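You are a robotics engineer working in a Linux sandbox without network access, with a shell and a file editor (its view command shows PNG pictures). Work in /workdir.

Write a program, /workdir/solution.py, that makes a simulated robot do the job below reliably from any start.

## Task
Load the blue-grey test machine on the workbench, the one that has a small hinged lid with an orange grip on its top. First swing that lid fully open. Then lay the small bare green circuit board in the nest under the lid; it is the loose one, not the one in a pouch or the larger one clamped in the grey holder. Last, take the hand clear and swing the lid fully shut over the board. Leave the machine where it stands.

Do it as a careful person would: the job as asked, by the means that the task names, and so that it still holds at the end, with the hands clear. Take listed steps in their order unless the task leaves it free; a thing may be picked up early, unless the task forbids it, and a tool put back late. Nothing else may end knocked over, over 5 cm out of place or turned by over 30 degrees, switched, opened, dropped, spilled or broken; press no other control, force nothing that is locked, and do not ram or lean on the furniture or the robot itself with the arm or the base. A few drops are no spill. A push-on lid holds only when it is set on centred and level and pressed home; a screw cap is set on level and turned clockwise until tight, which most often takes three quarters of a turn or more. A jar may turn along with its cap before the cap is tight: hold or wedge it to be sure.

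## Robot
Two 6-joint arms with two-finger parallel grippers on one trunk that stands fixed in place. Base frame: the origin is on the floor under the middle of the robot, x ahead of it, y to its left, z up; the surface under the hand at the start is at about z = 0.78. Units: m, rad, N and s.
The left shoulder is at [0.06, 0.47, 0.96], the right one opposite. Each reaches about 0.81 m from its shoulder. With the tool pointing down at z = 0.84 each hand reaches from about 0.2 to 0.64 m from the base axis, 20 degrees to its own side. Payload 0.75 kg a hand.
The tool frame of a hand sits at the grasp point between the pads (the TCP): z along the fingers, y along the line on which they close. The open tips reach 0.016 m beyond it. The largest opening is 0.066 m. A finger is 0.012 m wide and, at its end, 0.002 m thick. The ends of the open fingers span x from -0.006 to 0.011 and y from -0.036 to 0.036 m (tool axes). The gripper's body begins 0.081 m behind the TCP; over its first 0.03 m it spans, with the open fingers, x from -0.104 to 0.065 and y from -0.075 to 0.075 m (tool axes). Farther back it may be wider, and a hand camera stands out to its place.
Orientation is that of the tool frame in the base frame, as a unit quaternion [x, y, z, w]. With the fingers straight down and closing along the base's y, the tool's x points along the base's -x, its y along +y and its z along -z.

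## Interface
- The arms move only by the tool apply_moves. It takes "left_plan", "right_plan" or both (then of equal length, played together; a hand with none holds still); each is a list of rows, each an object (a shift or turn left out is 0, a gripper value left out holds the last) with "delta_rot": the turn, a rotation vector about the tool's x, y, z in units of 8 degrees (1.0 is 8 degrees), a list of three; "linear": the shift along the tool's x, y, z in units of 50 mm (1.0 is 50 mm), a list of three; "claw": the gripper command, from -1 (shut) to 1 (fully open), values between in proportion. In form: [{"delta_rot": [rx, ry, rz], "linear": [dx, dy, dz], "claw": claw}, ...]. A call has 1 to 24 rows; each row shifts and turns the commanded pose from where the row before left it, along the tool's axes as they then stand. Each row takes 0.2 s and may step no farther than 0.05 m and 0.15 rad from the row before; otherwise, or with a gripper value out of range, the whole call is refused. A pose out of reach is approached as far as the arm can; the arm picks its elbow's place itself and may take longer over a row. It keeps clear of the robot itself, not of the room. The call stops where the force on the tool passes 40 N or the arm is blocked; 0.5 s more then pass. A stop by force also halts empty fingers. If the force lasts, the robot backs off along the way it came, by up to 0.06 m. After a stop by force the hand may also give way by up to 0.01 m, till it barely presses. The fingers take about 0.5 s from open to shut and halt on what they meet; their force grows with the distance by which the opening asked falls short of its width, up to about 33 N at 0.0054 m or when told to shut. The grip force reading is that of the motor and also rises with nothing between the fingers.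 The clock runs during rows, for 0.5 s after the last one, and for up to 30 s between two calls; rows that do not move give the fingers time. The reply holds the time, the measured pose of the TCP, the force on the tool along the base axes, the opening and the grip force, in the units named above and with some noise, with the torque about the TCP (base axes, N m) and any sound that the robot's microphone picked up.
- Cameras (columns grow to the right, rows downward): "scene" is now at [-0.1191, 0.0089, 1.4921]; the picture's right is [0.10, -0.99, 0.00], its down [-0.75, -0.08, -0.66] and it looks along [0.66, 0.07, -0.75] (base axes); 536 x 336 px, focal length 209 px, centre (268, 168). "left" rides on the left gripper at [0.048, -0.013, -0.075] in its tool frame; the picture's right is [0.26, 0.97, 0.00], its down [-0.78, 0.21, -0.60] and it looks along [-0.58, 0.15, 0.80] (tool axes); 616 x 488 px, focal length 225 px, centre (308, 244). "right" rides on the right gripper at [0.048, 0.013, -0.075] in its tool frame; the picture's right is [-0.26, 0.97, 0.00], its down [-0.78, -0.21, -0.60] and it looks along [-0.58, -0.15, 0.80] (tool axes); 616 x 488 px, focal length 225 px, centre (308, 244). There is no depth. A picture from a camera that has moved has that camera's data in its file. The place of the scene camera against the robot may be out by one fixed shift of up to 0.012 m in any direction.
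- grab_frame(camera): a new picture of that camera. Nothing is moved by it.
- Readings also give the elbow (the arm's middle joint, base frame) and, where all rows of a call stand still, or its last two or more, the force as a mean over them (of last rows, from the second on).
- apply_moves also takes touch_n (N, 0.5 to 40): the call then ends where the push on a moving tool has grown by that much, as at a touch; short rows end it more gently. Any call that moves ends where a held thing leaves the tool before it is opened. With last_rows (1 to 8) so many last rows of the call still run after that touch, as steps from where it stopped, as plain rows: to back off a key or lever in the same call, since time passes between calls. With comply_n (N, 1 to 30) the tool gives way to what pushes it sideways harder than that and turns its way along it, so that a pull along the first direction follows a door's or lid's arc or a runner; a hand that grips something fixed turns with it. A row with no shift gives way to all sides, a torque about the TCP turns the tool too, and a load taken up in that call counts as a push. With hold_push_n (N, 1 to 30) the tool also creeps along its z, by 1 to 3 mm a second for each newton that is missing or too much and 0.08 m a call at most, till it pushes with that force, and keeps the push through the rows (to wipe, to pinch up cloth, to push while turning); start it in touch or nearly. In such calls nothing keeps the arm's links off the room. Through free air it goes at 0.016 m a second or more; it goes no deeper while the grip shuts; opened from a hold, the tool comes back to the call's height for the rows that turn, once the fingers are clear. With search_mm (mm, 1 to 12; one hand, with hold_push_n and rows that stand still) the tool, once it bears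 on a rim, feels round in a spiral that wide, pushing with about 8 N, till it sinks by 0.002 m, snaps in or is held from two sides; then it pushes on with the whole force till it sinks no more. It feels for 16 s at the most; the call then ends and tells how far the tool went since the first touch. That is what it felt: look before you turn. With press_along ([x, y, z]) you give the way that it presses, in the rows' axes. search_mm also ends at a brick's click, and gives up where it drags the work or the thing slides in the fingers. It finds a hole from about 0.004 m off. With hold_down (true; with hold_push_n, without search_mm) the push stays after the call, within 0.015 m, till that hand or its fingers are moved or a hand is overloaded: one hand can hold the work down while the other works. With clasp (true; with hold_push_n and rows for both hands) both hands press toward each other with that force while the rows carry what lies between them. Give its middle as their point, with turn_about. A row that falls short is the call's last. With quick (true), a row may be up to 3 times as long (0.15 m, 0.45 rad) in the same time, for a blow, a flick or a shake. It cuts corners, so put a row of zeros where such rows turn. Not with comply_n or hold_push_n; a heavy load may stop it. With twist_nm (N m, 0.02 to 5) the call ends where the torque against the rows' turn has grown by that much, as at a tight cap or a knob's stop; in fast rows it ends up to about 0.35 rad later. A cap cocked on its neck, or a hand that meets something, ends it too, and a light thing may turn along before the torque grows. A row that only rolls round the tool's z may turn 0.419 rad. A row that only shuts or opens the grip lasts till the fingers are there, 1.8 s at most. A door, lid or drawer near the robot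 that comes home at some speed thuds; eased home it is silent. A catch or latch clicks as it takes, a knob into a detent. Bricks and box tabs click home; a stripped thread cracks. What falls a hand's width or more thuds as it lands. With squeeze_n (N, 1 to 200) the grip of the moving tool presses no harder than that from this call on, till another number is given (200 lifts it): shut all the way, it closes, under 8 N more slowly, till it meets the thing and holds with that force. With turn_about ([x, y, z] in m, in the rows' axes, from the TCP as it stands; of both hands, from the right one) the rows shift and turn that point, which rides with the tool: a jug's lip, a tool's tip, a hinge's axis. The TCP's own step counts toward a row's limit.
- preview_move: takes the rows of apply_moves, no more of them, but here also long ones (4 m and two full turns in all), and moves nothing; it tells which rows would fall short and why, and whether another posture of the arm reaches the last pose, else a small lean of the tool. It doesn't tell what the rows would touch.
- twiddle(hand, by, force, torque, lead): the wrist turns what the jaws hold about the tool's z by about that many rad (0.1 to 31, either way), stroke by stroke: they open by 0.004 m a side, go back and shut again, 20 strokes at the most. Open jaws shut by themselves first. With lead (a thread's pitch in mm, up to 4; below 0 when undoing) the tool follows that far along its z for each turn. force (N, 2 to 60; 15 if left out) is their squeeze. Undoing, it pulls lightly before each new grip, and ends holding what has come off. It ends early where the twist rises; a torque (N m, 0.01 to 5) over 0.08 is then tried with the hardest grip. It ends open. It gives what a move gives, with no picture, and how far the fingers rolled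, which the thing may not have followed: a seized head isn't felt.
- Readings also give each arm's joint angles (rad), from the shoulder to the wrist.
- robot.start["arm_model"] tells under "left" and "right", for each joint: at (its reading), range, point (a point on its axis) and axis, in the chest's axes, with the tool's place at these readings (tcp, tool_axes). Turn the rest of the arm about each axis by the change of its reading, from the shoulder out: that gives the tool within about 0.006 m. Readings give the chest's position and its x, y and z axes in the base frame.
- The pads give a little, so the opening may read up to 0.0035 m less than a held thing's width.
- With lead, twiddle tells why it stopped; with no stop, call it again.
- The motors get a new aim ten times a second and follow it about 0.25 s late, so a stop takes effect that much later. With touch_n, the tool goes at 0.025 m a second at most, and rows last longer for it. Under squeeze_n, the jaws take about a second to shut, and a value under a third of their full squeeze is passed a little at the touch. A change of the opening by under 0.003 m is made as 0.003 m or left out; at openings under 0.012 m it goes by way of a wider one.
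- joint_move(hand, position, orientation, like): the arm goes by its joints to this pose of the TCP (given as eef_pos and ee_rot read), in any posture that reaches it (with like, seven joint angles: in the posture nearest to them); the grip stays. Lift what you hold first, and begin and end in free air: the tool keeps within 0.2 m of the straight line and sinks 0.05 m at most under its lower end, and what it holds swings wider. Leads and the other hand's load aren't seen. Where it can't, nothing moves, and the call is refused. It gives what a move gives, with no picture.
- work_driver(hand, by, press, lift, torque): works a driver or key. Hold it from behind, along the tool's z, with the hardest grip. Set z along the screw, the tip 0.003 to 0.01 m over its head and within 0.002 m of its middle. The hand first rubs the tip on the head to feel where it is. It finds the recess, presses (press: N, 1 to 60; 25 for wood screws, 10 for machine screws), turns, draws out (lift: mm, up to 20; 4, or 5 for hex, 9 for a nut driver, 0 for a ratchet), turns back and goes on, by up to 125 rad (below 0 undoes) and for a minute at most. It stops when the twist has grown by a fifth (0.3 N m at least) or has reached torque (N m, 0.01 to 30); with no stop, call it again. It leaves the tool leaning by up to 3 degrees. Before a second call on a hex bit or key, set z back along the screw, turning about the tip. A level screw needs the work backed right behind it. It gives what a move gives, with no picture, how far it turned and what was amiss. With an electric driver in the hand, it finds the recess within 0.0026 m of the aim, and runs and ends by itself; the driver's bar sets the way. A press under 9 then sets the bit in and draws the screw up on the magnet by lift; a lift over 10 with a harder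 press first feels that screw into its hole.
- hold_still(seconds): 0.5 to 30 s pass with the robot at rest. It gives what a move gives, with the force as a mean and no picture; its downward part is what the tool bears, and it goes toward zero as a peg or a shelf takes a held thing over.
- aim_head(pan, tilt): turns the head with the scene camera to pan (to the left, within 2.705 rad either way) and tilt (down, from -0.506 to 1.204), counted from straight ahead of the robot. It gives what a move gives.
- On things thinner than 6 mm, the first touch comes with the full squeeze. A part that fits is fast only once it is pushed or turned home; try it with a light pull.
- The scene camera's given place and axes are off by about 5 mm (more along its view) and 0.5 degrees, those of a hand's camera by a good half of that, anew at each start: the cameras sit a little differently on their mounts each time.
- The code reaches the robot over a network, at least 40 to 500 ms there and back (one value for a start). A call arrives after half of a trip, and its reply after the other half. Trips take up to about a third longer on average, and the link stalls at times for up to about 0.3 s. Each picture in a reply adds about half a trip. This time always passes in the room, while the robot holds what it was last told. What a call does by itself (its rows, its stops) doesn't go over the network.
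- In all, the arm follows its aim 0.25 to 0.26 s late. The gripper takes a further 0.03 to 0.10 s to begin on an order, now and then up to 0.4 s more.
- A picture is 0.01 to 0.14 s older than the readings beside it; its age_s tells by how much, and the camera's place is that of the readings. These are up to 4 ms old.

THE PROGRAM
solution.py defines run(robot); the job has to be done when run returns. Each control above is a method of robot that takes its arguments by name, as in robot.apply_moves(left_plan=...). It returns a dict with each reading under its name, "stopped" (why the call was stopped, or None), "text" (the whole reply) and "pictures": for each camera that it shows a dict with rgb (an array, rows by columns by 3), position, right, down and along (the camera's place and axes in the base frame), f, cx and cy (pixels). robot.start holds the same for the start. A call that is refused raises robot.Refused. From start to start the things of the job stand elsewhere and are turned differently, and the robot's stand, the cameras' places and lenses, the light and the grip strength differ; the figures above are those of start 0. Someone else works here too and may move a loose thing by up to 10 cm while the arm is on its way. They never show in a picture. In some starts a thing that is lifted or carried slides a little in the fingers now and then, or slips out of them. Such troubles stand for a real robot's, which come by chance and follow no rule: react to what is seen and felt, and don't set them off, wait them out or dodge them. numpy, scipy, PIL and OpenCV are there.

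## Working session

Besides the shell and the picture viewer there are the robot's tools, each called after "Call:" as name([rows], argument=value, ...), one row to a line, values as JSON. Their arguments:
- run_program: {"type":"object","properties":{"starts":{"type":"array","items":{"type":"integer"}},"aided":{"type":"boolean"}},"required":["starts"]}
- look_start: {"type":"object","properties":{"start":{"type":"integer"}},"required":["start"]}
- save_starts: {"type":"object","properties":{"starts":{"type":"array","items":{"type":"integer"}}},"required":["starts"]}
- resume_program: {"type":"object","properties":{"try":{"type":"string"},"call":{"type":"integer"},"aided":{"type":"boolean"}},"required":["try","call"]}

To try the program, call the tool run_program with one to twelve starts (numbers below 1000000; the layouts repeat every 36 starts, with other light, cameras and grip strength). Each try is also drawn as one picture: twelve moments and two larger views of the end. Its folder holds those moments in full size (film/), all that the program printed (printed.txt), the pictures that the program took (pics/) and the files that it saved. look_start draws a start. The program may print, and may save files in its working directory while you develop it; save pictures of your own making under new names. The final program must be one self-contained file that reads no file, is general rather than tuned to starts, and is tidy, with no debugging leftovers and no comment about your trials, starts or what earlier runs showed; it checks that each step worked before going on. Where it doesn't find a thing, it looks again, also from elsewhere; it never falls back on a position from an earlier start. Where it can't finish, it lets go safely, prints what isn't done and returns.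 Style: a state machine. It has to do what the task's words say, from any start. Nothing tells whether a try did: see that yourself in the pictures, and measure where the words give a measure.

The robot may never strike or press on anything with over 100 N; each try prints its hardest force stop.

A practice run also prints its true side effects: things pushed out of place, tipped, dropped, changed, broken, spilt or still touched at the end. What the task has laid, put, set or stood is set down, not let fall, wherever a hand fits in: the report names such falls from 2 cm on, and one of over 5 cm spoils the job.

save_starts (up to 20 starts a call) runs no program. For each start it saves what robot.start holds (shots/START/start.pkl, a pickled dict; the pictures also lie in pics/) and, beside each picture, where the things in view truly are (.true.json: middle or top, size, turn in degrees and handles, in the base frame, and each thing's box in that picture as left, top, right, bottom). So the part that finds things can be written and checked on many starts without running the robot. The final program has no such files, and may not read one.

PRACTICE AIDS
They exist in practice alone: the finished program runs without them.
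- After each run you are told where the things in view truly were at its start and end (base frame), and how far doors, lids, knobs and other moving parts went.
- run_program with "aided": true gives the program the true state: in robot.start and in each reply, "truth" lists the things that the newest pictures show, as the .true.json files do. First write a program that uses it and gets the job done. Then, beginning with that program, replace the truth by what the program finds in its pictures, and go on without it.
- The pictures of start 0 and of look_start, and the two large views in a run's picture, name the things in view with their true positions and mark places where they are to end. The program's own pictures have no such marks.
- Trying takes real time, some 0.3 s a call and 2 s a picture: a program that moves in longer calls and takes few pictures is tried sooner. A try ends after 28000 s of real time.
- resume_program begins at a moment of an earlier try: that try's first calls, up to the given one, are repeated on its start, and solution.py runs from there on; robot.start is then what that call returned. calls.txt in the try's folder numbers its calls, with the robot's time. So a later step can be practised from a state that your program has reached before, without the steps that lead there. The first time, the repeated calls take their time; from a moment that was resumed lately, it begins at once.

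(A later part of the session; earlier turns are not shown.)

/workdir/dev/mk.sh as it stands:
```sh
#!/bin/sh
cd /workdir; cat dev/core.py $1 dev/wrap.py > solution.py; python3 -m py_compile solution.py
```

Call:
run_program(starts=[3,6,9,11,13,20,22,23], aided=true)

```text
start 3: the program ran to its end; ended at 219 s after 107 calls; force stops 0; side effects: radio was dropped, not set down; picture: runs/017_start3/film.png
truly, at the start (base frame, m): tester lid middle [0.399, 0.052, 0.84], turned to -0.0 degrees (shut 0.0, open 95.0); radio module middle [0.284, -0.108, 0.785], turned -136.0 degrees; tester nest top [0.408, 0.052, 0.817], turned -90.0 degrees; flash button middle [0.378, -0.058, 0.816], slid to -0.0 (shut 0.0, open 0.002); tester power switch middle [0.428, -0.072, 0.828], turned to -0.0 degrees (shut 0.0, open 50.0); test button middle [0.378, -0.018, 0.816], slid to -0.0 (shut 0.0, open 0.002); tester pressure plate middle [0.408, 0.052, 0.826], slid to -0.0 (shut 0.0, open 0.012); voltage dial middle [0.43, -0.022, 0.823], turned to 0.0 degrees (shut 0.0, open 270.0); module tester middle [0.43, 0.0, 0.818], turned -90.0 degrees; clock module middle [0.38, -0.3, 0.785], turned -70.0 degrees; unsealed pouch middle [0.565, -0.18, 0.786], turned -92.0 degrees; relay module middle [0.55, 0.1, 0.789], turned -102.0 degrees; relay module middle [0.56, 0.16, 0.789], turned -85.0 degrees; breadboard middle [0.575, -0.103, 0.784], turned -83.0 degrees; unsealed pouch middle [0.565, -0.27, 0.786], turned -87.0 degrees; module tester cord middle [0.632, -0.036, 0.809]
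truly, at the end (base frame, m): tester lid middle [0.454, 0.052, 0.89], turned to 94.9 degrees (shut 0.0, open 95.0); radio module middle [0.314, 0.058, 0.783], turned -156.0 degrees; module tester middle [0.43, 0.0, 0.818], turned -90.0 degrees; voltage dial middle [0.43, -0.022, 0.823], turned to 0.0 degrees (shut 0.0, open 270.0); test button middle [0.378, -0.017, 0.816], slid to -0.0 (shut 0.0, open 0.002); flash button middle [0.378, -0.057, 0.816], slid to -0.0 (shut 0.0, open 0.002); relay module middle [0.56, 0.16, 0.789], turned -85.0 degrees; breadboard middle [0.575, -0.103, 0.784], turned -83.0 degrees; module tester cord middle [0.632, -0.036, 0.809]; clock module middle [0.38, -0.3, 0.785], turned -70.0 degrees; unsealed pouch middle [0.565, -0.18, 0.786], turned -92.0 degrees; rechargeable battery middle [0.71, 0.119, 0.787], turned -90.0 degrees; rechargeable battery middle [0.71, 0.167, 0.787], turned -90.0 degrees; wifi board multipack middle [0.601, 0.319, 0.791], turned -90.0 degrees; rechargeable battery middle [0.71, 0.191, 0.787], turned -90.0 degrees; unsealed pouch middle [0.565, -0.27, 0.786], turned -87.0 degrees
truly, parts that move: tester lid turns from 0 (shut) to 95 (open) degrees: -0 at the start, -0 to 95 on the way, 94.9 at the end; flash button slides from 0 (shut) to 2 (open) mm: -0 at the start, -0 to -0 on the way, -0 at the end; tester power switch turns from 0 (shut) to 50 (open) degrees: -0 at the start, -0 to -0 on the way, -0 at the end; test button slides from 0 (shut) to 2 (open) mm: -0 at the start, -0 to -0 on the way, -0 at the end; tester pressure plate slides from 0 (shut) to 12 (open) mm: -0 at the start, -0 to -0 on the way, -0 at the end; voltage dial turns from 0 (shut) to 270 (open) degrees: 0 at the start, 0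 to 0 on the way, 0 at the end
INJECT x -59 row 5 of 8
DROPPED call 66 at [-103.   54.    5.] yaw 189.0 tilt 0 z [0.78, 0.79]
LAY_BOARD: injected slip
INJECT x -85 row 3 of 8
DROPPED call 88 at [-131.   75.    5.] yaw 24.0 tilt 0 z [0.78, 0.79]
LAY_BOARD: injected slip
INJECT x -76 row 4 of 8
DROPPED call 107 at [-116.   58.    3.] yaw -66.0 tilt 165 z [0.772, 0.793]

start 6: the program ran to its end; ended at 176 s after 113 calls; force stops 0; side effects: none; picture: runs/017_start6/film.png
truly, at the start (base frame, m): tester lid middle [0.449, 0.052, 0.84], turned to -0.0 degrees (shut 0.0, open 95.0); radio module middle [0.396, -0.249, 0.785], turned 89.0 degrees; tester nest top [0.458, 0.052, 0.817], turned -90.0 degrees; tester pressure plate middle [0.458, 0.052, 0.826], slid to -0.0 (shut 0.0, open 0.012); voltage dial middle [0.48, -0.022, 0.823], turned to 0.0 degrees (shut 0.0, open 270.0); clock module middle [0.43, -0.3, 0.785], turned -70.0 degrees; module tester middle [0.48, 0.0, 0.818], turned -90.0 degrees; unsealed pouch middle [0.615, -0.18, 0.786], turned -92.0 degrees; unsealed pouch middle [0.615, -0.27, 0.786], turned -87.0 degrees; breadboard middle [0.625, -0.103, 0.784], turned -83.0 degrees; relay module middle [0.6, 0.1, 0.789], turned -102.0 degrees
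truly, at the end (base frame, m): tester lid middle [0.449, 0.052, 0.84], turned to -0.0 degrees (shut 0.0, open 95.0); tester nest top [0.458, 0.052, 0.817], turned -90.0 degrees; clock module middle [0.43, -0.3, 0.785], turned -70.0 degrees; flash button middle [0.428, -0.058, 0.816], slid to -0.0 (shut 0.0, open 0.002); tester pressure plate middle [0.458, 0.052, 0.829], slid to 0.0029 (shut 0.0, open 0.012); tester power switch middle [0.479, -0.072, 0.828], turned to -0.0 degrees (shut 0.0, open 50.0); index card middle [0.59, -0.38, 0.78], turned -87.0 degrees; test button middle [0.428, -0.018, 0.816], slid to -0.0 (shut 0.0, open 0.002); unsealed pouch middle [0.615, -0.27, 0.786], turned -87.0 degrees; solvent tray middle [0.57, -0.514, 0.79], turned -90.0 degrees; voltage dial middle [0.48, -0.022, 0.823], turned to 0.0 degrees (shut 0.0, open 270.0); unsealed pouch middle [0.615, -0.18, 0.786], turned -92.0 degrees; motor multipack middle [0.622, 0.444, 0.793], turned -90.0 degrees; wifi board multipack middle [0.651, 0.319, 0.791], turned -90.0 degrees; relay module middle [0.61, 0.16, 0.789], turned -85.0 degrees
truly, parts that move: tester lid turns from 0 (shut) to 95 (open) degrees: -0 at the start, -0 to 95 on the way, -0 at the end; tester pressure plate slides from 0 (shut) to 12 (open) mm: -0 at the start, -0 to 2.9 on the way, 2.9 at the end; voltage dial turns from 0 (shut) to 270 (open) degrees: 0 at the start, 0 to 0 on the way, 0 at the end; test button slides from 0 (shut) to 2 (open) mm: -0 at the start, -0 to -0 on the way, -0 at the end; flash button slides from 0 (shut) to 2 (open) mm: -0 at the start, -0 to -0 on the way, -0 at the end; tester power switch turns from 0 (shut) to 50 (open) degrees: -0 at the start, -0 to -0 on the way, -0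 at the end; small carton flap turns from 0 (shut) to 88 (open) degrees: 0 at the start, 0 to 0 on the way, 0 at the end
INJECT x -56 row 6 of 8
DROPPED call 67 at [-52.  52.  46.] yaw 180.0 tilt 16 z [0.816, 0.837]
LAY_BOARD: injected slip
Done.

start 9: the program ran to its end; ended at 115 s after 67 calls; force stops 0; side effects: radio was dropped, not set down; picture: runs/017_start9/film.png
truly, at the start (base frame, m): tester lid middle [0.399, 0.052, 0.84], turned to -0.0 degrees (shut 0.0, open 95.0); radio module middle [0.453, -0.195, 0.785], turned -76.0 degrees; tester nest top [0.408, 0.052, 0.817], turned -90.0 degrees; flash button middle [0.378, -0.058, 0.816], slid to -0.0 (shut 0.0, open 0.002); tester power switch middle [0.428, -0.072, 0.828], turned to -0.0 degrees (shut 0.0, open 50.0); test button middle [0.378, -0.018, 0.816], slid to -0.0 (shut 0.0, open 0.002); voltage dial middle [0.43, -0.022, 0.823], turned to 0.0 degrees (shut 0.0, open 270.0); module tester middle [0.43, 0.0, 0.818], turned -90.0 degrees; tester pressure plate middle [0.408, 0.052, 0.826], slid to -0.0 (shut 0.0, open 0.012); clock module middle [0.38, -0.3, 0.785], turned -70.0 degrees; unsealed pouch middle [0.565, -0.18, 0.786], turned -92.0 degrees; breadboard middle [0.575, -0.103, 0.784], turned -83.0 degrees; unsealed pouch middle [0.565, -0.27, 0.786], turned -87.0 degrees; module tester cord middle [0.632, -0.036, 0.809]; relay module middle [0.55, 0.1, 0.789], turned -102.0 degrees; relay module middle [0.56, 0.16, 0.789], turned -85.0 degrees
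truly, at the end (base frame, m): tester lid middle [0.454, 0.052, 0.89], turned to 95.0 degrees (shut 0.0, open 95.0); radio module middle [0.328, 0.036, 0.783], turned -98.0 degrees; tester nest top [0.408, 0.052, 0.817], turned -90.0 degrees; tester pressure plate middle [0.439, 0.052, 0.882], slid to -0.0 (shut 0.0, open 0.012); module tester middle [0.43, 0.0, 0.818], turned -90.0 degrees; voltage dial middle [0.43, -0.022, 0.823], turned to 0.0 degrees (shut 0.0, open 270.0); test button middle [0.378, -0.018, 0.816], slid to -0.0 (shut 0.0, open 0.002); flash button middle [0.378, -0.058, 0.816], slid to -0.0 (shut 0.0, open 0.002); relay module middle [0.56, 0.16, 0.789], turned -85.0 degrees; breadboard middle [0.575, -0.103, 0.784], turned -83.0 degrees; module tester cord middle [0.632, -0.036, 0.809]; clock module middle [0.38, -0.3, 0.785], turned -70.0 degrees; unsealed pouch middle [0.565, -0.18, 0.786], turned -92.0 degrees; wifi board multipack middle [0.601, 0.319, 0.791], turned -90.0 degrees; rechargeable battery middle [0.71, 0.191, 0.787], turned -90.0 degrees; unsealed pouch middle [0.565, -0.27, 0.786], turned -87.0 degrees
truly, parts that move: tester lid turns from 0 (shut) to 95 (open) degrees: -0 at the start, -0 to 95 on the way, 95 at the end; flash button slides from 0 (shut) to 2 (open) mm: -0 at the start, -0 to -0 on the way, -0 at the end; tester power switch turns from 0 (shut) to 50 (open) degrees: -0 at the start, -0 to -0 on the way, -0 at the end; test button slides from 0 (shut) to 2 (open) mm: -0 at the start, -0 to -0 on the way, -0 at the end; voltage dial turns from 0 (shut) to 270 (open) degrees: 0 at the start, 0 to 0 on the way, 0 at the end; tester pressure plate slides from 0 (shut) to 12 (open) mm: -0 at the start, -0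 to -0 on the way, -0 at the end; small carton flap turns from 0 (shut) to 88 (open) degrees: 0 at the start, 0 to 0 on the way, 0 at the end
INJECT x -81 row 4 of 8
DROPPED call 67 at [-102.   36.    3.] yaw -8.0 tilt 150 z [0.773, 0.793]

start 11: the program ran to its end; ended at 172 s after 97 calls; force stops 0; side effects: radio was dropped, not set down; picture: runs/017_start11/film.png
truly, at the start (base frame, m): tester lid middle [0.399, 0.052, 0.84], turned to -0.0 degrees (shut 0.0, open 95.0); radio module middle [0.41, -0.229, 0.785], turned -118.0 degrees; tester nest top [0.408, 0.052, 0.817], turned -90.0 degrees; tester pressure plate middle [0.408, 0.052, 0.826], slid to -0.0 (shut 0.0, open 0.012); test button middle [0.378, -0.018, 0.816], slid to -0.0 (shut 0.0, open 0.002); voltage dial middle [0.43, -0.022, 0.823], turned to 0.0 degrees (shut 0.0, open 270.0); module tester middle [0.43, 0.0, 0.818], turned -90.0 degrees; flash button middle [0.378, -0.058, 0.816], slid to -0.0 (shut 0.0, open 0.002); tester power switch middle [0.428, -0.072, 0.828], turned to -0.0 degrees (shut 0.0, open 50.0); relay module middle [0.55, 0.1, 0.789], turned -102.0 degrees; relay module middle [0.56, 0.16, 0.789], turned -85.0 degrees; clock module middle [0.38, -0.3, 0.785], turned -70.0 degrees; module tester cord middle [0.632, -0.036, 0.809]; breadboard middle [0.575, -0.103, 0.784], turned -83.0 degrees; wifi board multipack middle [0.601, 0.319, 0.791], turned -90.0 degrees; unsealed pouch middle [0.565, -0.18, 0.786], turned -92.0 degrees
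truly, at the end (base frame, m): tester lid middle [0.454, 0.052, 0.89], turned to 95.0 degrees (shut 0.0, open 95.0); radio module middle [0.269, 0.068, 0.783], turned -165.0 degrees; tester nest top [0.408, 0.052, 0.817], turned -90.0 degrees; tester pressure plate middle [0.439, 0.052, 0.882], slid to -0.0 (shut 0.0, open 0.012); module tester middle [0.43, 0.0, 0.818], turned -90.0 degrees; voltage dial middle [0.43, -0.022, 0.823], turned to 0.0 degrees (shut 0.0, open 270.0); test button middle [0.378, -0.019, 0.816], slid to -0.0 (shut 0.0, open 0.002); flash button middle [0.378, -0.059, 0.816], slid to -0.0 (shut 0.0, open 0.002); relay module middle [0.56, 0.16, 0.789], turned -85.0 degrees; breadboard middle [0.575, -0.103, 0.784], turned -83.0 degrees; module tester cord middle [0.632, -0.036, 0.809]; clock module middle [0.38, -0.3, 0.785], turned -70.0 degrees; unsealed pouch middle [0.565, -0.18, 0.786], turned -92.0 degrees; rechargeable battery middle [0.71, 0.119, 0.787], turned -90.0 degrees; rechargeable battery middle [0.71, 0.143, 0.787], turned -90.0 degrees; rechargeable battery middle [0.71, 0.167, 0.787], turned -90.0 degrees
truly, parts that move: tester lid turns from 0 (shut) to 95 (open) degrees: -0 at the start, -0 to 95 on the way, 95 at the end; tester pressure plate slides from 0 (shut) to 12 (open) mm: -0 at the start, -0 to -0 on the way, -0 at the end; test button slides from 0 (shut) to 2 (open) mm: -0 at the start, -0 to -0 on the way, -0 at the end; voltage dial turns from 0 (shut) to 270 (open) degrees: 0 at the start, 0 to 0 on the way, 0 at the end; flash button slides from 0 (shut) to 2 (open) mm: -0 at the start, -0 to -0 on the way, -0 at the end; tester power switch turns from 0 (shut) to 50 (open) degrees: -0 at the start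, -0 to -0 on the way, -0 at the end; small carton flap turns from 0 (shut) to 88 (open) degrees: 0 at the start, 0 to 0 on the way, 0 at the end
PICK_BOARD: the board has moved
PASS_BOARD: the right arm was stopped: stopped in row 7 (right hand): the held thing left the tool; the commanded pose is now the measured one
INJECT x -84 row 4 of 8
DROPPED call 97 at [-161.   68.    3.] yaw -75.0 tilt 150 z [0.773, 0.793]

start 13: the program ran to its end; ended at 250 s after 142 calls; force stops 0; side effects: none; picture: runs/017_start13/film.png
truly, at the start (base frame, m): tester lid middle [0.399, 0.002, 0.84], turned to -0.0 degrees (shut 0.0, open 95.0); radio module middle [0.292, -0.264, 0.785], turned -53.0 degrees; tester nest top [0.408, 0.002, 0.817], turned -90.0 degrees; flash button middle [0.378, -0.108, 0.816], slid to -0.0 (shut 0.0, open 0.002); tester power switch middle [0.428, -0.122, 0.828], turned to -0.0 degrees (shut 0.0, open 50.0); test button middle [0.378, -0.068, 0.816], slid to -0.0 (shut 0.0, open 0.002); voltage dial middle [0.43, -0.072, 0.823], turned to 0.0 degrees (shut 0.0, open 270.0); tester pressure plate middle [0.408, 0.002, 0.826], slid to -0.0 (shut 0.0, open 0.012); module tester middle [0.43, -0.05, 0.818], turned -90.0 degrees; clock module middle [0.38, -0.35, 0.785], turned -70.0 degrees; unsealed pouch middle [0.565, -0.23, 0.786], turned -92.0 degrees; breadboard middle [0.575, -0.153, 0.784], turned -83.0 degrees; unsealed pouch middle [0.565, -0.32, 0.786], turned -87.0 degrees; module tester cord middle [0.632, -0.086, 0.809]; relay module middle [0.55, 0.05, 0.789], turned -102.0 degrees; relay module middle [0.56, 0.11, 0.789], turned -85.0 degrees
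truly, at the end (base frame, m): tester lid middle [0.399, 0.002, 0.84], turned to 0.0 degrees (shut 0.0, open 95.0); radio module middle [0.412, -0.001, 0.822], turned -89.0 degrees; tester nest top [0.408, 0.002, 0.817], turned -90.0 degrees; clock module middle [0.38, -0.35, 0.785], turned -70.0 degrees; flash button middle [0.378, -0.108, 0.816], slid to -0.0 (shut 0.0, open 0.002); tester power switch middle [0.428, -0.122, 0.828], turned to -0.0 degrees (shut 0.0, open 50.0); test button middle [0.378, -0.068, 0.816], slid to -0.0 (shut 0.0, open 0.002); voltage dial middle [0.43, -0.072, 0.823], turned to 0.0 degrees (shut 0.0, open 270.0); unsealed pouch middle [0.565, -0.32, 0.786], turned -87.0 degrees; index card middle [0.54, -0.43, 0.78], turned -87.0 degrees; unsealed pouch middle [0.565, -0.23, 0.786], turned -92.0 degrees; motor multipack middle [0.572, 0.394, 0.793], turned -90.0 degrees; module tester middle [0.43, -0.05, 0.818], turned -90.0 degrees; tester pressure plate middle [0.408, 0.002, 0.829], slid to 0.0029 (shut 0.0, open 0.012); wifi board multipack middle [0.601, 0.269, 0.791], turned -90.0 degrees; solvent tray middle [0.52, -0.564, 0.79], turned -90.0 degrees
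truly, parts that move: tester lid turns from 0 (shut) to 95 (open) degrees: -0 at the start, -0 to 95 on the way, 0 at the end; flash button slides from 0 (shut) to 2 (open) mm: -0 at the start, -0 to -0 on the way, -0 at the end; tester power switch turns from 0 (shut) to 50 (open) degrees: -0 at the start, -0 to -0 on the way, -0 at the end; test button slides from 0 (shut) to 2 (open) mm: -0 at the start, -0 to -0 on the way, -0 at the end; voltage dial turns from 0 (shut) to 270 (open) degrees: 0 at the start, 0 to 0 on the way, 0 at the end; tester pressure plate slides from 0 (shut) to 12 (open) mm: -0 at the start, -0 to 2.9 on the way, 2.9 at the end
PICK_BOARD: the fingers missed the board
PICK_BOARD: the fingers missed the board
INJECT x -51 row 6 of 8
DROPPED call 97 at [-49.  50.  46.] yaw 4.0 tilt 11 z [0.817, 0.835]
LAY_BOARD: injected slip
Done.

start 20: the program ran to its end; ended at 116 s after 69 calls; force stops 0; side effects: radio was dropped, not set down; picture: runs/017_start20/film.png
truly, at the start (base frame, m): tester lid middle [0.399, 0.002, 0.84], turned to -0.0 degrees (shut 0.0, open 95.0); radio module middle [0.439, -0.277, 0.785], turned 41.0 degrees; tester nest top [0.408, 0.002, 0.817], turned -90.0 degrees; tester pressure plate middle [0.408, 0.002, 0.826], slid to -0.0 (shut 0.0, open 0.012); test button middle [0.378, -0.068, 0.816], slid to -0.0 (shut 0.0, open 0.002); voltage dial middle [0.43, -0.072, 0.823], turned to 0.0 degrees (shut 0.0, open 270.0); flash button middle [0.378, -0.108, 0.816], slid to -0.0 (shut 0.0, open 0.002); module tester middle [0.43, -0.05, 0.818], turned -90.0 degrees; relay module middle [0.55, 0.05, 0.789], turned -102.0 degrees; clock module middle [0.38, -0.35, 0.785], turned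 -70.0 degrees; relay module middle [0.56, 0.11, 0.789], turned -85.0 degrees; unsealed pouch middle [0.565, -0.23, 0.786], turned -92.0 degrees; breadboard middle [0.575, -0.153, 0.784], turned -83.0 degrees; unsealed pouch middle [0.565, -0.32, 0.786], turned -87.0 degrees; module tester cord middle [0.632, -0.086, 0.809]
truly, at the end (base frame, m): tester lid middle [0.454, 0.002, 0.89], turned to 94.7 degrees (shut 0.0, open 95.0); radio module middle [0.285, -0.007, 0.783], turned 126.0 degrees; tester nest top [0.409, 0.002, 0.817], turned -90.0 degrees; tester pressure plate middle [0.439, 0.002, 0.882], slid to -0.0 (shut 0.0, open 0.012); module tester middle [0.431, -0.05, 0.818], turned -90.0 degrees; voltage dial middle [0.431, -0.072, 0.823], turned to 0.0 degrees (shut 0.0, open 270.0); test button middle [0.379, -0.068, 0.816], slid to -0.0 (shut 0.0, open 0.002); flash button middle [0.378, -0.108, 0.816], slid to -0.0 (shut 0.0, open 0.002); relay module middle [0.56, 0.11, 0.789], turned -85.0 degrees; breadboard middle [0.575, -0.153, 0.784], turned -83.0 degrees; module tester cord middle [0.632, -0.086, 0.809]; clock module middle [0.38, -0.35, 0.785], turned -70.0 degrees; unsealed pouch middle [0.565, -0.23, 0.786], turned -92.0 degrees; rechargeable battery middle [0.71, 0.069, 0.787], turned -90.0 degrees; rechargeable battery middle [0.71, 0.093, 0.787], turned -90.0 degrees; rechargeable battery middle [0.71, 0.117, 0.787], turned -90.0 degrees
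truly, parts that move: tester lid turns from 0 (shut) to 95 (open) degrees: -0 at the start, -0 to 95 on the way, 94.7 at the end; tester pressure plate slides from 0 (shut) to 12 (open) mm: -0 at the start, -0 to -0 on the way, -0 at the end; test button slides from 0 (shut) to 2 (open) mm: -0 at the start, -0 to -0 on the way, -0 at the end; voltage dial turns from 0 (shut) to 270 (open) degrees: 0 at the start, 0 to 0 on the way, 0 at the end; flash button slides from 0 (shut) to 2 (open) mm: -0 at the start, -0 to -0 on the way, -0 at the end; tester power switch turns from 0 (shut) to 50 (open) degrees: -0 at the start, -0 to -0 on the way, -0 at the end; small carton flap turns from 0 (shut) to 88 (open) degrees: 0 at the start, 0 to 0 on the way, 0 at the end
INJECT x -80 row 4 of 8
DROPPED call 69 at [-146.   43.    3.] yaw 216.0 tilt 150 z [0.773, 0.793]

start 22: the program ran to its end; ended at 230 s after 148 calls; force stops 0; side effects: radio was dropped, not set down; picture: runs/017_start22/film.png
truly, at the start (base frame, m): tester lid middle [0.399, 0.052, 0.84], turned to -0.0 degrees (shut 0.0, open 95.0); radio module middle [0.31, -0.244, 0.785], turned -85.0 degrees; tester nest top [0.408, 0.052, 0.817], turned -90.0 degrees; tester pressure plate middle [0.408, 0.052, 0.826], slid to -0.0 (shut 0.0, open 0.012); test button middle [0.378, -0.018, 0.816], slid to -0.0 (shut 0.0, open 0.002); voltage dial middle [0.43, -0.022, 0.823], turned to 0.0 degrees (shut 0.0, open 270.0); module tester middle [0.43, 0.0, 0.818], turned -90.0 degrees; flash button middle [0.378, -0.058, 0.816], slid to -0.0 (shut 0.0, open 0.002); tester power switch middle [0.428, -0.072, 0.828], turned to -0.0 degrees (shut 0.0, open 50.0); relay module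 middle [0.55, 0.1, 0.789], turned -102.0 degrees; relay module middle [0.56, 0.16, 0.789], turned -85.0 degrees; clock module middle [0.38, -0.3, 0.785], turned -70.0 degrees; unsealed pouch middle [0.565, -0.18, 0.786], turned -92.0 degrees; breadboard middle [0.575, -0.103, 0.784], turned -83.0 degrees; unsealed pouch middle [0.565, -0.27, 0.786], turned -87.0 degrees; module tester cord middle [0.632, -0.036, 0.809]
truly, at the end (base frame, m): tester lid middle [0.453, 0.052, 0.89], turned to 94.7 degrees (shut 0.0, open 95.0); radio module middle [0.302, 0.019, 0.783], turned 166.0 degrees; tester nest top [0.408, 0.052, 0.817], turned -90.0 degrees; tester pressure plate middle [0.439, 0.052, 0.882], slid to -0.0 (shut 0.0, open 0.012); module tester middle [0.43, 0.0, 0.818], turned -90.0 degrees; voltage dial middle [0.43, -0.022, 0.823], turned to 0.0 degrees (shut 0.0, open 270.0); test button middle [0.378, -0.018, 0.816], slid to -0.0 (shut 0.0, open 0.002); flash button middle [0.378, -0.058, 0.816], slid to -0.0 (shut 0.0, open 0.002); relay module middle [0.56, 0.16, 0.789], turned -85.0 degrees; breadboard middle [0.575, -0.103, 0.784], turned -83.0 degrees; module tester cord middle [0.632, -0.036, 0.809]; clock module middle [0.38, -0.3, 0.785], turned -70.0 degrees; unsealed pouch middle [0.565, -0.18, 0.786], turned -92.0 degrees; rechargeable battery middle [0.71, 0.119, 0.787], turned -90.0 degrees; rechargeable battery middle [0.71, 0.143, 0.787], turned -90.0 degrees; rechargeable battery middle [0.71, 0.167, 0.787], turned -90.0 degrees
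truly, parts that move: tester lid turns from 0 (shut) to 95 (open) degrees: -0 at the start, -0 to 95 on the way, 94.7 at the end; tester pressure plate slides from 0 (shut) to 12 (open) mm: -0 at the start, -0 to -0 on the way, -0 at the end; test button slides from 0 (shut) to 2 (open) mm: -0 at the start, -0 to -0 on the way, -0 at the end; voltage dial turns from 0 (shut) to 270 (open) degrees: 0 at the start, 0 to 0 on the way, 0 at the end; flash button slides from 0 (shut) to 2 (open) mm: -0 at the start, -0 to -0 on the way, -0 at the end; tester power switch turns from 0 (shut) to 50 (open) degrees: -0 at the start, -0 to -0 on the way, -0 at the end
PICK_BOARD: the fingers missed the board
INJECT x -99 row 2 of 8
DROPPED call 83 at [-100.   55.    5.] yaw -2.0 tilt 0 z [0.78, 0.79]
LAY_BOARD: injected slip
INJECT x -85 row 3 of 8
DROPPED call 102 at [-128.   32.    5.] yaw 141.0 tilt 0 z [0.78, 0.79]
LAY_BOARD: injected slip
INJECT x -84 row 3 of 8
DROPPED call 148 at [-128.   19.    3.] yaw 256.0 tilt 165 z [0.772, 0.793]

start 23: the program ran to its end; ended at 138 s after 84 calls; force stops 0; side effects: none; picture: runs/017_start23/film.png
truly, at the start (base frame, m): tester lid middle [0.399, 0.052, 0.84], turned to -0.0 degrees (shut 0.0, open 95.0); radio module middle [0.287, -0.258, 0.785], turned 134.0 degrees; tester nest top [0.408, 0.052, 0.817], turned -90.0 degrees; tester pressure plate middle [0.408, 0.052, 0.826], slid to -0.0 (shut 0.0, open 0.012); test button middle [0.378, -0.018, 0.816], slid to -0.0 (shut 0.0, open 0.002); flash button middle [0.378, -0.058, 0.816], slid to -0.0 (shut 0.0, open 0.002); voltage dial middle [0.43, -0.022, 0.823], turned to 0.0 degrees (shut 0.0, open 270.0); module tester middle [0.43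, 0.0, 0.818], turned -90.0 degrees; tester power switch middle [0.428, -0.072, 0.828], turned to -0.0 degrees (shut 0.0, open 50.0); relay module middle [0.55, 0.1, 0.789], turned -102.0 degrees; relay module middle [0.56, 0.16, 0.789], turned -85.0 degrees; clock module middle [0.38, -0.3, 0.785], turned -70.0 degrees; unsealed pouch middle [0.565, -0.18, 0.786], turned -92.0 degrees; module tester cord middle [0.632, -0.036, 0.809]; wifi board multipack middle [0.601, 0.319, 0.791], turned -90.0 degrees; breadboard middle [0.575, -0.103, 0.784], turned -83.0 degrees
truly, at the end (base frame, m): tester lid middle [0.454, 0.052, 0.89], turned to 94.9 degrees (shut 0.0, open 95.0); radio module middle [0.303, 0.063, 0.783], turned 45.0 degrees; tester nest top [0.409, 0.052, 0.817], turned -90.0 degrees; tester pressure plate middle [0.439, 0.052, 0.882], slid to -0.0 (shut 0.0, open 0.012); module tester middle [0.43, 0.0, 0.818], turned -90.0 degrees; voltage dial middle [0.43, -0.022, 0.823], turned to 0.0 degrees (shut 0.0, open 270.0); test button middle [0.378, -0.018, 0.816], slid to -0.0 (shut 0.0, open 0.002); flash button middle [0.378, -0.058, 0.816], slid to -0.0 (shut 0.0, open 0.002); tester power switch middle [0.428, -0.072, 0.828], turned to -0.0 degrees (shut 0.0, open 50.0); relay module middle [0.56, 0.16, 0.789], turned -85.0 degrees; breadboard middle [0.575, -0.103, 0.784], turned -83.0 degrees; module tester cord middle [0.632, -0.036, 0.809]; clock module middle [0.38, -0.3, 0.785], turned -70.0 degrees; unsealed pouch middle [0.565, -0.18, 0.786], turned -92.0 degrees; rechargeable battery middle [0.71, 0.119, 0.787], turned -90.0 degrees; rechargeable battery middle [0.71, 0.143, 0.787], turned -90.0 degrees
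truly, parts that move: tester lid turns from 0 (shut) to 95 (open) degrees: -0 at the start, -0 to 95 on the way, 94.9 at the end; tester pressure plate slides from 0 (shut) to 12 (open) mm: -0 at the start, -0 to -0 on the way, -0 at the end; test button slides from 0 (shut) to 2 (open) mm: -0 at the start, -0 to -0 on the way, -0 at the end; flash button slides from 0 (shut) to 2 (open) mm: -0 at the start, -0 to -0 on the way, -0 at the end; voltage dial turns from 0 (shut) to 270 (open) degrees: 0 at the start, 0 to 0 on the way, 0 at the end; tester power switch turns from 0 (shut) to 50 (open) degrees: -0 at the start, -0 to -0 on the way, -0 at the end
PASS_BOARD: the right arm was stopped: stopped in row 8 (right hand): the held thing left the tool; the commanded pose is now the measured one
INJECT x -88 row 3 of 8
DROPPED call 84 at [-127.   63.    3.] yaw 135.0 tilt 150 z [0.773, 0.793]
```

```bash
cd /workdir
grep -h "SWING FIT\|LID MEAS" -B1 runs/017_start{3,6,9,13}/debug.txt | grep "SWING\|TRUE" | cut -c1-120; for s in 13 22; do grep -B32 -m2 "fingers missed" runs/017_start$s/debug.txt | grep -v "mount\|stops so far" | cut -c1-215 | tail -48; echo; done
```

```text
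      TRUE board [0.284, -0.108, 0.785] yaw -46.0 tilt 0 lid 86.4
   SWING FIT share 0.86 n 261 guess 87.0 lid 86.0 [-1.3 -0.9 -0.1 -0.4  0.3  0.2]
      TRUE board [0.396, -0.249, 0.785] yaw 179.0 tilt 0 lid 86.8
   SWING FIT share 0.88 n 282 guess 87.0 lid 87.2 [-1.7 -0.6  1.7 -0.1  0.3 -0.1]
      TRUE board [0.461, 0.05, 0.822] yaw 180.0 tilt 0 lid 9.7
   SWING FIT share 0.90 n 229 guess 8.0 lid 10.1 [ 0.6  0.8 -0.4  0.4 -0.1  0.1]
      TRUE board [0.453, -0.195, 0.785] yaw 14.0 tilt 0 lid 89.6
   SWING FIT share 0.86 n 278 guess 87.0 lid 89.3 [-1.  -0.4 -0.7 -0.2  0.2  0.2]
      TRUE board [0.292, -0.264, 0.785] yaw 37.0 tilt 0 lid 88.5
   SWING FIT share 0.84 n 277 guess 87.0 lid 88.3 [-1.  -2.4  0.9 -0.2  0.2  0.4]
      TRUE board [0.412, -0.001, 0.822] yaw 1.0 tilt 0 lid 10.9
   SWING FIT share 0.92 n 215 guess 8.0 lid 10.2 [ 0.6  1.3 -0.1  0.6  0.4 -0.3]
      TRUE board [0.292, -0.264, 0.785] yaw 37.0 tilt 0 lid 94.9
   [25 t50.5] right -> [ 375.  -109.2  925. ] miss [-1.   1.3 -1.   0.1 -0.1  0.1] w 65.9 F [1.6, 1.1, 6.1]
      TRUE board [0.292, -0.264, 0.785] yaw 37.0 tilt 0 lid 94.9
   [26] sight right machine share 0.86 n 344 lid 95.2 innov [-8.  11.4 -1.   3.1  2.5 -3.1] dhand [ 4.4 -6.6  1.3 -3.1 -2.5  3.1] err [ 4.4 -6.6  1.3 -3.1 -2.5  3.1] at [429.4 -57.4 779.2] yaw 0.3 0.6s
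   LID MEASURED 95.2
   [27 t53.7] right -> [ 292. -272.  950.] miss [-2.7  2.3 -0.6  0.5  0.   0.1] w 65.9 F [8.8, 8.2, -1.8]
      TRUE board [0.292, -0.264, 0.785] yaw 37.0 tilt 0 lid 94.9
   [28] sight right machine share 0.96 n 52 lid 95.2 innov [-0.9 -3.8 -4.2 -0.5  0.3 -0.3] dhand [ 0.  0.  0. -0. -0. -0.] err [ 2.1 -9.7 -1.5 -2.9 -1.9  3.4]  0.3s
   [28] sight right board share 0.99 n 110 lid 0.0 innov [-1.8  1.1 -0.6 -0.   0.2 -4.6] dhand [ 0.7  0.2  0.6  0.1 -0.1  0. ] err [ 2.8 -9.5 -0.9 -2.8 -2.   3.4] at [ 289.7 -266.6  780. ] yaw 37.4 0.1s
   in_nest False [-119.  -261.   -37.     0.     0.    37.2]
== PICK_BOARD call 28 t 53.7
   [29 t60.6] right -> [ 289.7 -266.6  860. ] miss [ 1.9  2.3  3.5  0.5 -0.2 -0.4] w 65.9 F [1.5, -1.0, 6.7]
   [30 t61.4] right -> [ 289.7 -266.6  860. ] miss [ 1.3  1.6  0.1  0.2 -0.3  0.2] w 65.9 F [-0.1, -0.7, 3.5]
      TRUE board [0.292, -0.264, 0.785] yaw 37.0 tilt 0 lid 94.9
   [31] sight right machine share 0.78 n 291 lid 94.9 innov [-0.4  5.6  1.9  0.6 -0.2 -0.3] dhand [ 1.6 -5.3  0.8 -0.6  0.2  0.3] err [  3.6 -13.6   0.2  -2.9  -1.6   4.6] at [429.8 -56.9 779.9] yaw 0.2 0.5s
   [31] sight right board share 0.99 n 110 lid 0.0 innov [-2.7  1.3  1.1  0.   0.2 -4.2] dhand [ 0.1  0.  -1.   0.1 -0.2  0. ] err [  3.7 -13.5  -0.8  -2.8  -1.8   4.6] at [ 291.2 -273.7  780. ] yaw 37.9 0.1s
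   [33 t65.5] right -> [ 291.2 -273.7  798. ] miss [-1.4  0.8  2.1  0.2  0.   0.3] w 38.0 F [0.8, 1.1, 6.3]
      TRUE board [0.292, -0.264, 0.785] yaw 37.0 tilt 0 lid 94.9
   [34] sight right machine share 0.84 n 129 lid 95.2 innov [ 2.4  1.   0.7  0.1  0.3 -0.2] dhand [-1.4 -1.4 -0.5 -0.2 -0.2  0.2] err [  0.5 -13.7  -1.1  -2.6  -1.6   5.4] at [429.9 -56.8 780.1] yaw 0.2 0.3s
   [34] sight right board share 0.96 n 110 lid 0.0 innov [-0.6  1.   0.3 -0.   0.  -4. ] dhand [ 0.2  0.  -0.2  0.  -0.   0. ] err [  0.7 -13.6  -1.4  -2.6  -1.6   5.4] at [ 289.7 -275.3  780. ] yaw 38.0 0.1s
   [35 t67.7] right -> [ 289.7 -275.3  792. ] miss [-0.3 -1.  -0.9 -0.   0.4 -0.1] w 38.0 F [-9.2, -6.0, 4.5]
   [36 t68.9] right -> [ 289.7 -275.3  778.5] miss [ 1.5  0.9  0.9  0.  -0.1  0.2] w 37.8 F [1.9, -0.5, 14.1]
   [37 t69.8] right -> [ 289.7 -275.3  775.5] miss [ 1.4  1.1  3.7  0.3 -0.2  0.2] w 37.8 F [-0.8, -3.8, 26.4]
   SET DOWN at -0.8
   [38] right shut 14: w 35.9 force 11.5
PICK_BOARD: the fingers missed the board
   [40 t78.1] right -> [ 293.  -276.9  819.4] miss [ 0.  -0.6 -0.9 -0.2  0.2  0.1] w 45.8 F [-1.0, 0.9, -10.5]
== FIND_BOARD call 40 t 78.1
   [41 t79.9] right -> [ 289.7 -275.3  950. ] miss [-0.4 -2.3 -0.1 -0.3 -0.1  0.4] w 45.8 F [0.9, 3.0, -9.0]
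      TRUE board [0.292, -0.264, 0.785] yaw 37.0 tilt 0 lid 94.9
   [43] sight right machine share 0.96 n 52 lid 95.2 innov [-1.9 -0.2 -1.1 -0.2  0.1  0.3] dhand [0. 0. 0. 0. 0. 0.] err [  4.2 -15.4  -2.3  -3.5  -2.2   3.7]  0.2s
   [43] sight right board share 1.00 n 110 lid 0.0 innov [-0.   0.8 -0.5 -0.   0.1 -4.2] dhand [ 0.2 -0.1  0.5  0.1 -0.   0.1] err [  4.4 -15.6  -1.8  -3.5  -2.2   3.8] at [ 291.4 -274.4  780. ] yaw 37.9 0.1s
   in_nest False [-117.4 -268.8  -37.     0.     0.    37.6]
== PICK_BOARD call 43 t 81.2
   [44 t87.2] right -> [ 291.4 -274.4  860. ] miss [ 1.1  0.5  1.4  0.1  0.1 -0.6] w 65.7 F [0.9, -0.5, 6.7]
      TRUE board [0.292, -0.264, 0.785] yaw 37.0 tilt 0 lid 94.9
   [45] sight right machine share 0.81 n 290 lid 95.1 innov [-0.9 -0.5  0.  -0.  -0.5  0. ] dhand [ 1.4  0.5  0.9  0.   0.5 -0.1] err [  4.1 -14.5  -0.5  -2.9  -1.5   4.8] at [429.8 -57.  779.9] yaw 0.2 0.4s
   [45] sight right board share 0.99 n 110 lid 0.0 innov [-2.5  0.7  0.9  0.   0.1 -4. ] dhand [ 0.1 -0.  -0.8  0.1 -0.1  0. ] err [  4.3 -14.5  -1.3  -2.8  -1.6   4.8] at [ 291.9 -274.4  780. ] yaw 38.0 0.1s
   [47 t91.2] right -> [ 291.9 -274.4  798. ] miss [ 1.4  1.8  1.1  0.2 -0.   0.1] w 37.8 F [2.4, -0.1, 6.6]
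      TRUE board [0.292, -0.264, 0.785] yaw 37.0 tilt 0 lid 94.9
   [48] sight right machine share 0.86 n 123 lid 95.2 innov [ 1.9  0.6 -0.   0.2  0.4 -0.2] dhand [-1.2 -0.9 -0.  -0.2 -0.3  0.2] err [  1.3 -14.1  -1.   -2.6  -1.6   5.6] at [429.9 -56.9 780. ] yaw 0.2 0.3s
   [48] sight right board share 0.96 n 110 lid 0.0 innov [-0.1  1.  -0.2 -0.  -0.  -3.7] dhand [ 0.  -0.1  0.2 -0.   0.   0. ] err [  1.4 -14.2  -0.8  -2.6  -1.5   5.6] at [ 290.7 -275.9  780. ] yaw 38.3 0.1s
   [49 t93.3] right -> [ 290.7 -275.9  792. ] miss [-0.3  0.8  0.2  0.1 -0.2  0.1] w 37.8 F [0.3, 1.6, 5.9]
   [50 t94.5] right -> [ 290.7 -275.9  778.5] miss [ 0.1  0.5  1.3  0.1 -0.1  0. ] w 37.8 F [1.5, 1.7, 20.1]
   [51 t95.4] right -> [ 290.7 -275.9  775.5] miss [ 0.3  0.5  4.2  0.1 -0.1  0. ] w 37.6 F [-1.2, -1.1, 30.0]
   SET DOWN at -0.3
   [52] right shut 14: w 34.2 force 13.3
PICK_BOARD: the fingers missed the board

   [22] sight left machine share 0.78 n 411 lid 95.5 innov [-1.6 -1.9  0.  -0.4 -0.1 -0.1] dhand [1.7 0.9 0.3 0.3 0.1 0.1] err [-9.4 -8.3  3.4  1.5 -2.3 -2.5] at [419.4  -1.6 780. ] yaw -0.2 0.7s
   [22] sight left machine share 0.78 n 411 lid 95.5 innov [-0.   0.  -0.  -0.  -0.1  0. ] dhand [ 0.1 -0.   0.1  0.   0.1  0. ] err [-9.2 -8.4  3.5  1.5 -2.2 -2.5] at [419.4  -1.6 780. ] yaw -0.2 0.7s
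   LID MEASURED 95.5
== FIND_BOARD call 22 t 36.1
   [23 t42.0] left -> [ 270.1  329.1 1000. ] miss [-0.5 -0.8  4.6 -1.2 -1.   0.1] w 65.8 F [10.9, -7.5, 1.9]
      TRUE board [0.31, -0.244, 0.785] yaw 5.0 tilt 0 lid 94.7
   [25 t48.6] right -> [364.2 -53.4 925. ] miss [ 0.5  0.5  1.2 -0.2  0.1 -0.2] w 66.1 F [2.7, 3.3, 6.7]
      TRUE board [0.31, -0.244, 0.785] yaw 5.0 tilt 0 lid 94.7
   [26] sight right machine share 0.81 n 388 lid 95.5 innov [ 12.3 -13.1  -6.2  -3.8   0.3   2.6] dhand [-15.3   6.1   2.6   3.7  -0.3  -2.6] err [-15.3   6.1   2.6   3.7  -0.3  -2.6] at [419.   -1.9 779.4] yaw -0.2
   LID MEASURED 95.5
   [27 t51.7] right -> [ 300. -246.  950.] miss [-2.3  1.9 -0.6  0.1  0.2  0.2] w 66.1 F [11.7, 11.5, 0.0]
      TRUE board [0.31, -0.244, 0.785] yaw 5.0 tilt 0 lid 94.7
   [28] sight right machine share 0.84 n 50 lid 95.5 innov [10.6  1.   5.8  0.3 -1.  -0.2] dhand [0. 0. 0. 0. 0. 0.] err [-11.1   5.5   1.4   2.8  -1.3  -3.2]  0.2s
   [28] sight right board share 0.99 n 110 lid 0.0 innov [-2.2 -0.1  0.2 -0.   0.2 -1.2] dhand [ 0.7 -0.  -0.2  0.  -0.2  0. ] err [-10.5   5.5   1.2   2.8  -1.4  -3.2] at [ 301.  -244.2  780. ] yaw 4.8 0.1s
   in_nest False [ -95.5 -295.   -37.     0.     0.     5. ]
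== PICK_BOARD call 28 t 51.7
   [29 t58.0] right -> [ 301.  -244.2  860. ] miss [ 1.   0.6  2.5  0.4 -0.3 -0.5] w 66.1 F [2.0, 1.7, 6.2]
      TRUE board [0.31, -0.244, 0.785] yaw 5.0 tilt 0 lid 94.7
   [30] sight right machine share 0.00 n 0 lid 95.5 innov [ 0.  0.  0. -0.  0.  0.] dhand [0. 0. 0. 0. 0. 0.] err [-9.6  5.5  1.2  2.7 -1.5 -3.6]  0.0s
   [30] sight right board share 1.00 n 110 lid 0.0 innov [-1.5  0.   1.2 -0.   0.1 -1. ] dhand [ 0.5  0.  -1.2  0.  -0.1  0. ] err [-9.1  5.5 -0.   2.8 -1.6 -3.5] at [ 302.6 -244.7  780. ] yaw 5.0 0.1s
   [32 t61.4] right -> [ 302.6 -244.7  798. ] miss [ 1.4  1.8  1.2  0.1 -0.3  0.1] w 38.0 F [1.5, 2.5, 6.2]
      TRUE board [0.31, -0.244, 0.785] yaw 5.0 tilt 0 lid 94.7
   [33] sight right machine share 0.00 n 0 lid 95.5 innov [ 0.  0. -0.  0.  0.  0.] dhand [0. 0. 0. 0. 0. 0.] err [-8.3  5.4 -0.2  2.6 -1.8 -3.7]  0.0s
   [33] sight right board share 0.98 n 110 lid 0.0 innov [-0.2 -0.2 -0.7  0.1 -0.4 -1.6] dhand [-0.1 -0.1  0.7 -0.2  0.4  0.1] err [-8.5  5.4  0.5  2.4 -1.4 -3.7] at [ 303.1 -245.6  780. ] yaw 4.5 0.1s
   [34 t63.1] right -> [ 303.1 -245.6  792. ] miss [ 0.7  0.3  0.2 -0.   0.2 -0. ] w 38.0 F [2.9, 2.4, 6.8]
   [35 t64.3] right -> [ 303.1 -245.6  778.5] miss [-0.1  0.7  1.1 -0.  -0.3 -0.2] w 37.7 F [-0.3, 0.1, 12.6]
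   [36 t65.1] right -> [ 303.1 -245.6  775.5] miss [ 0.1  1.3  4.2  0.4 -0.   0.1] w 38.3 F [1.8, 2.5, 22.6]
   SET DOWN at -0.3
   [37] right shut 14: w 32.5 force 11.9
PICK_BOARD: the fingers missed the board
```

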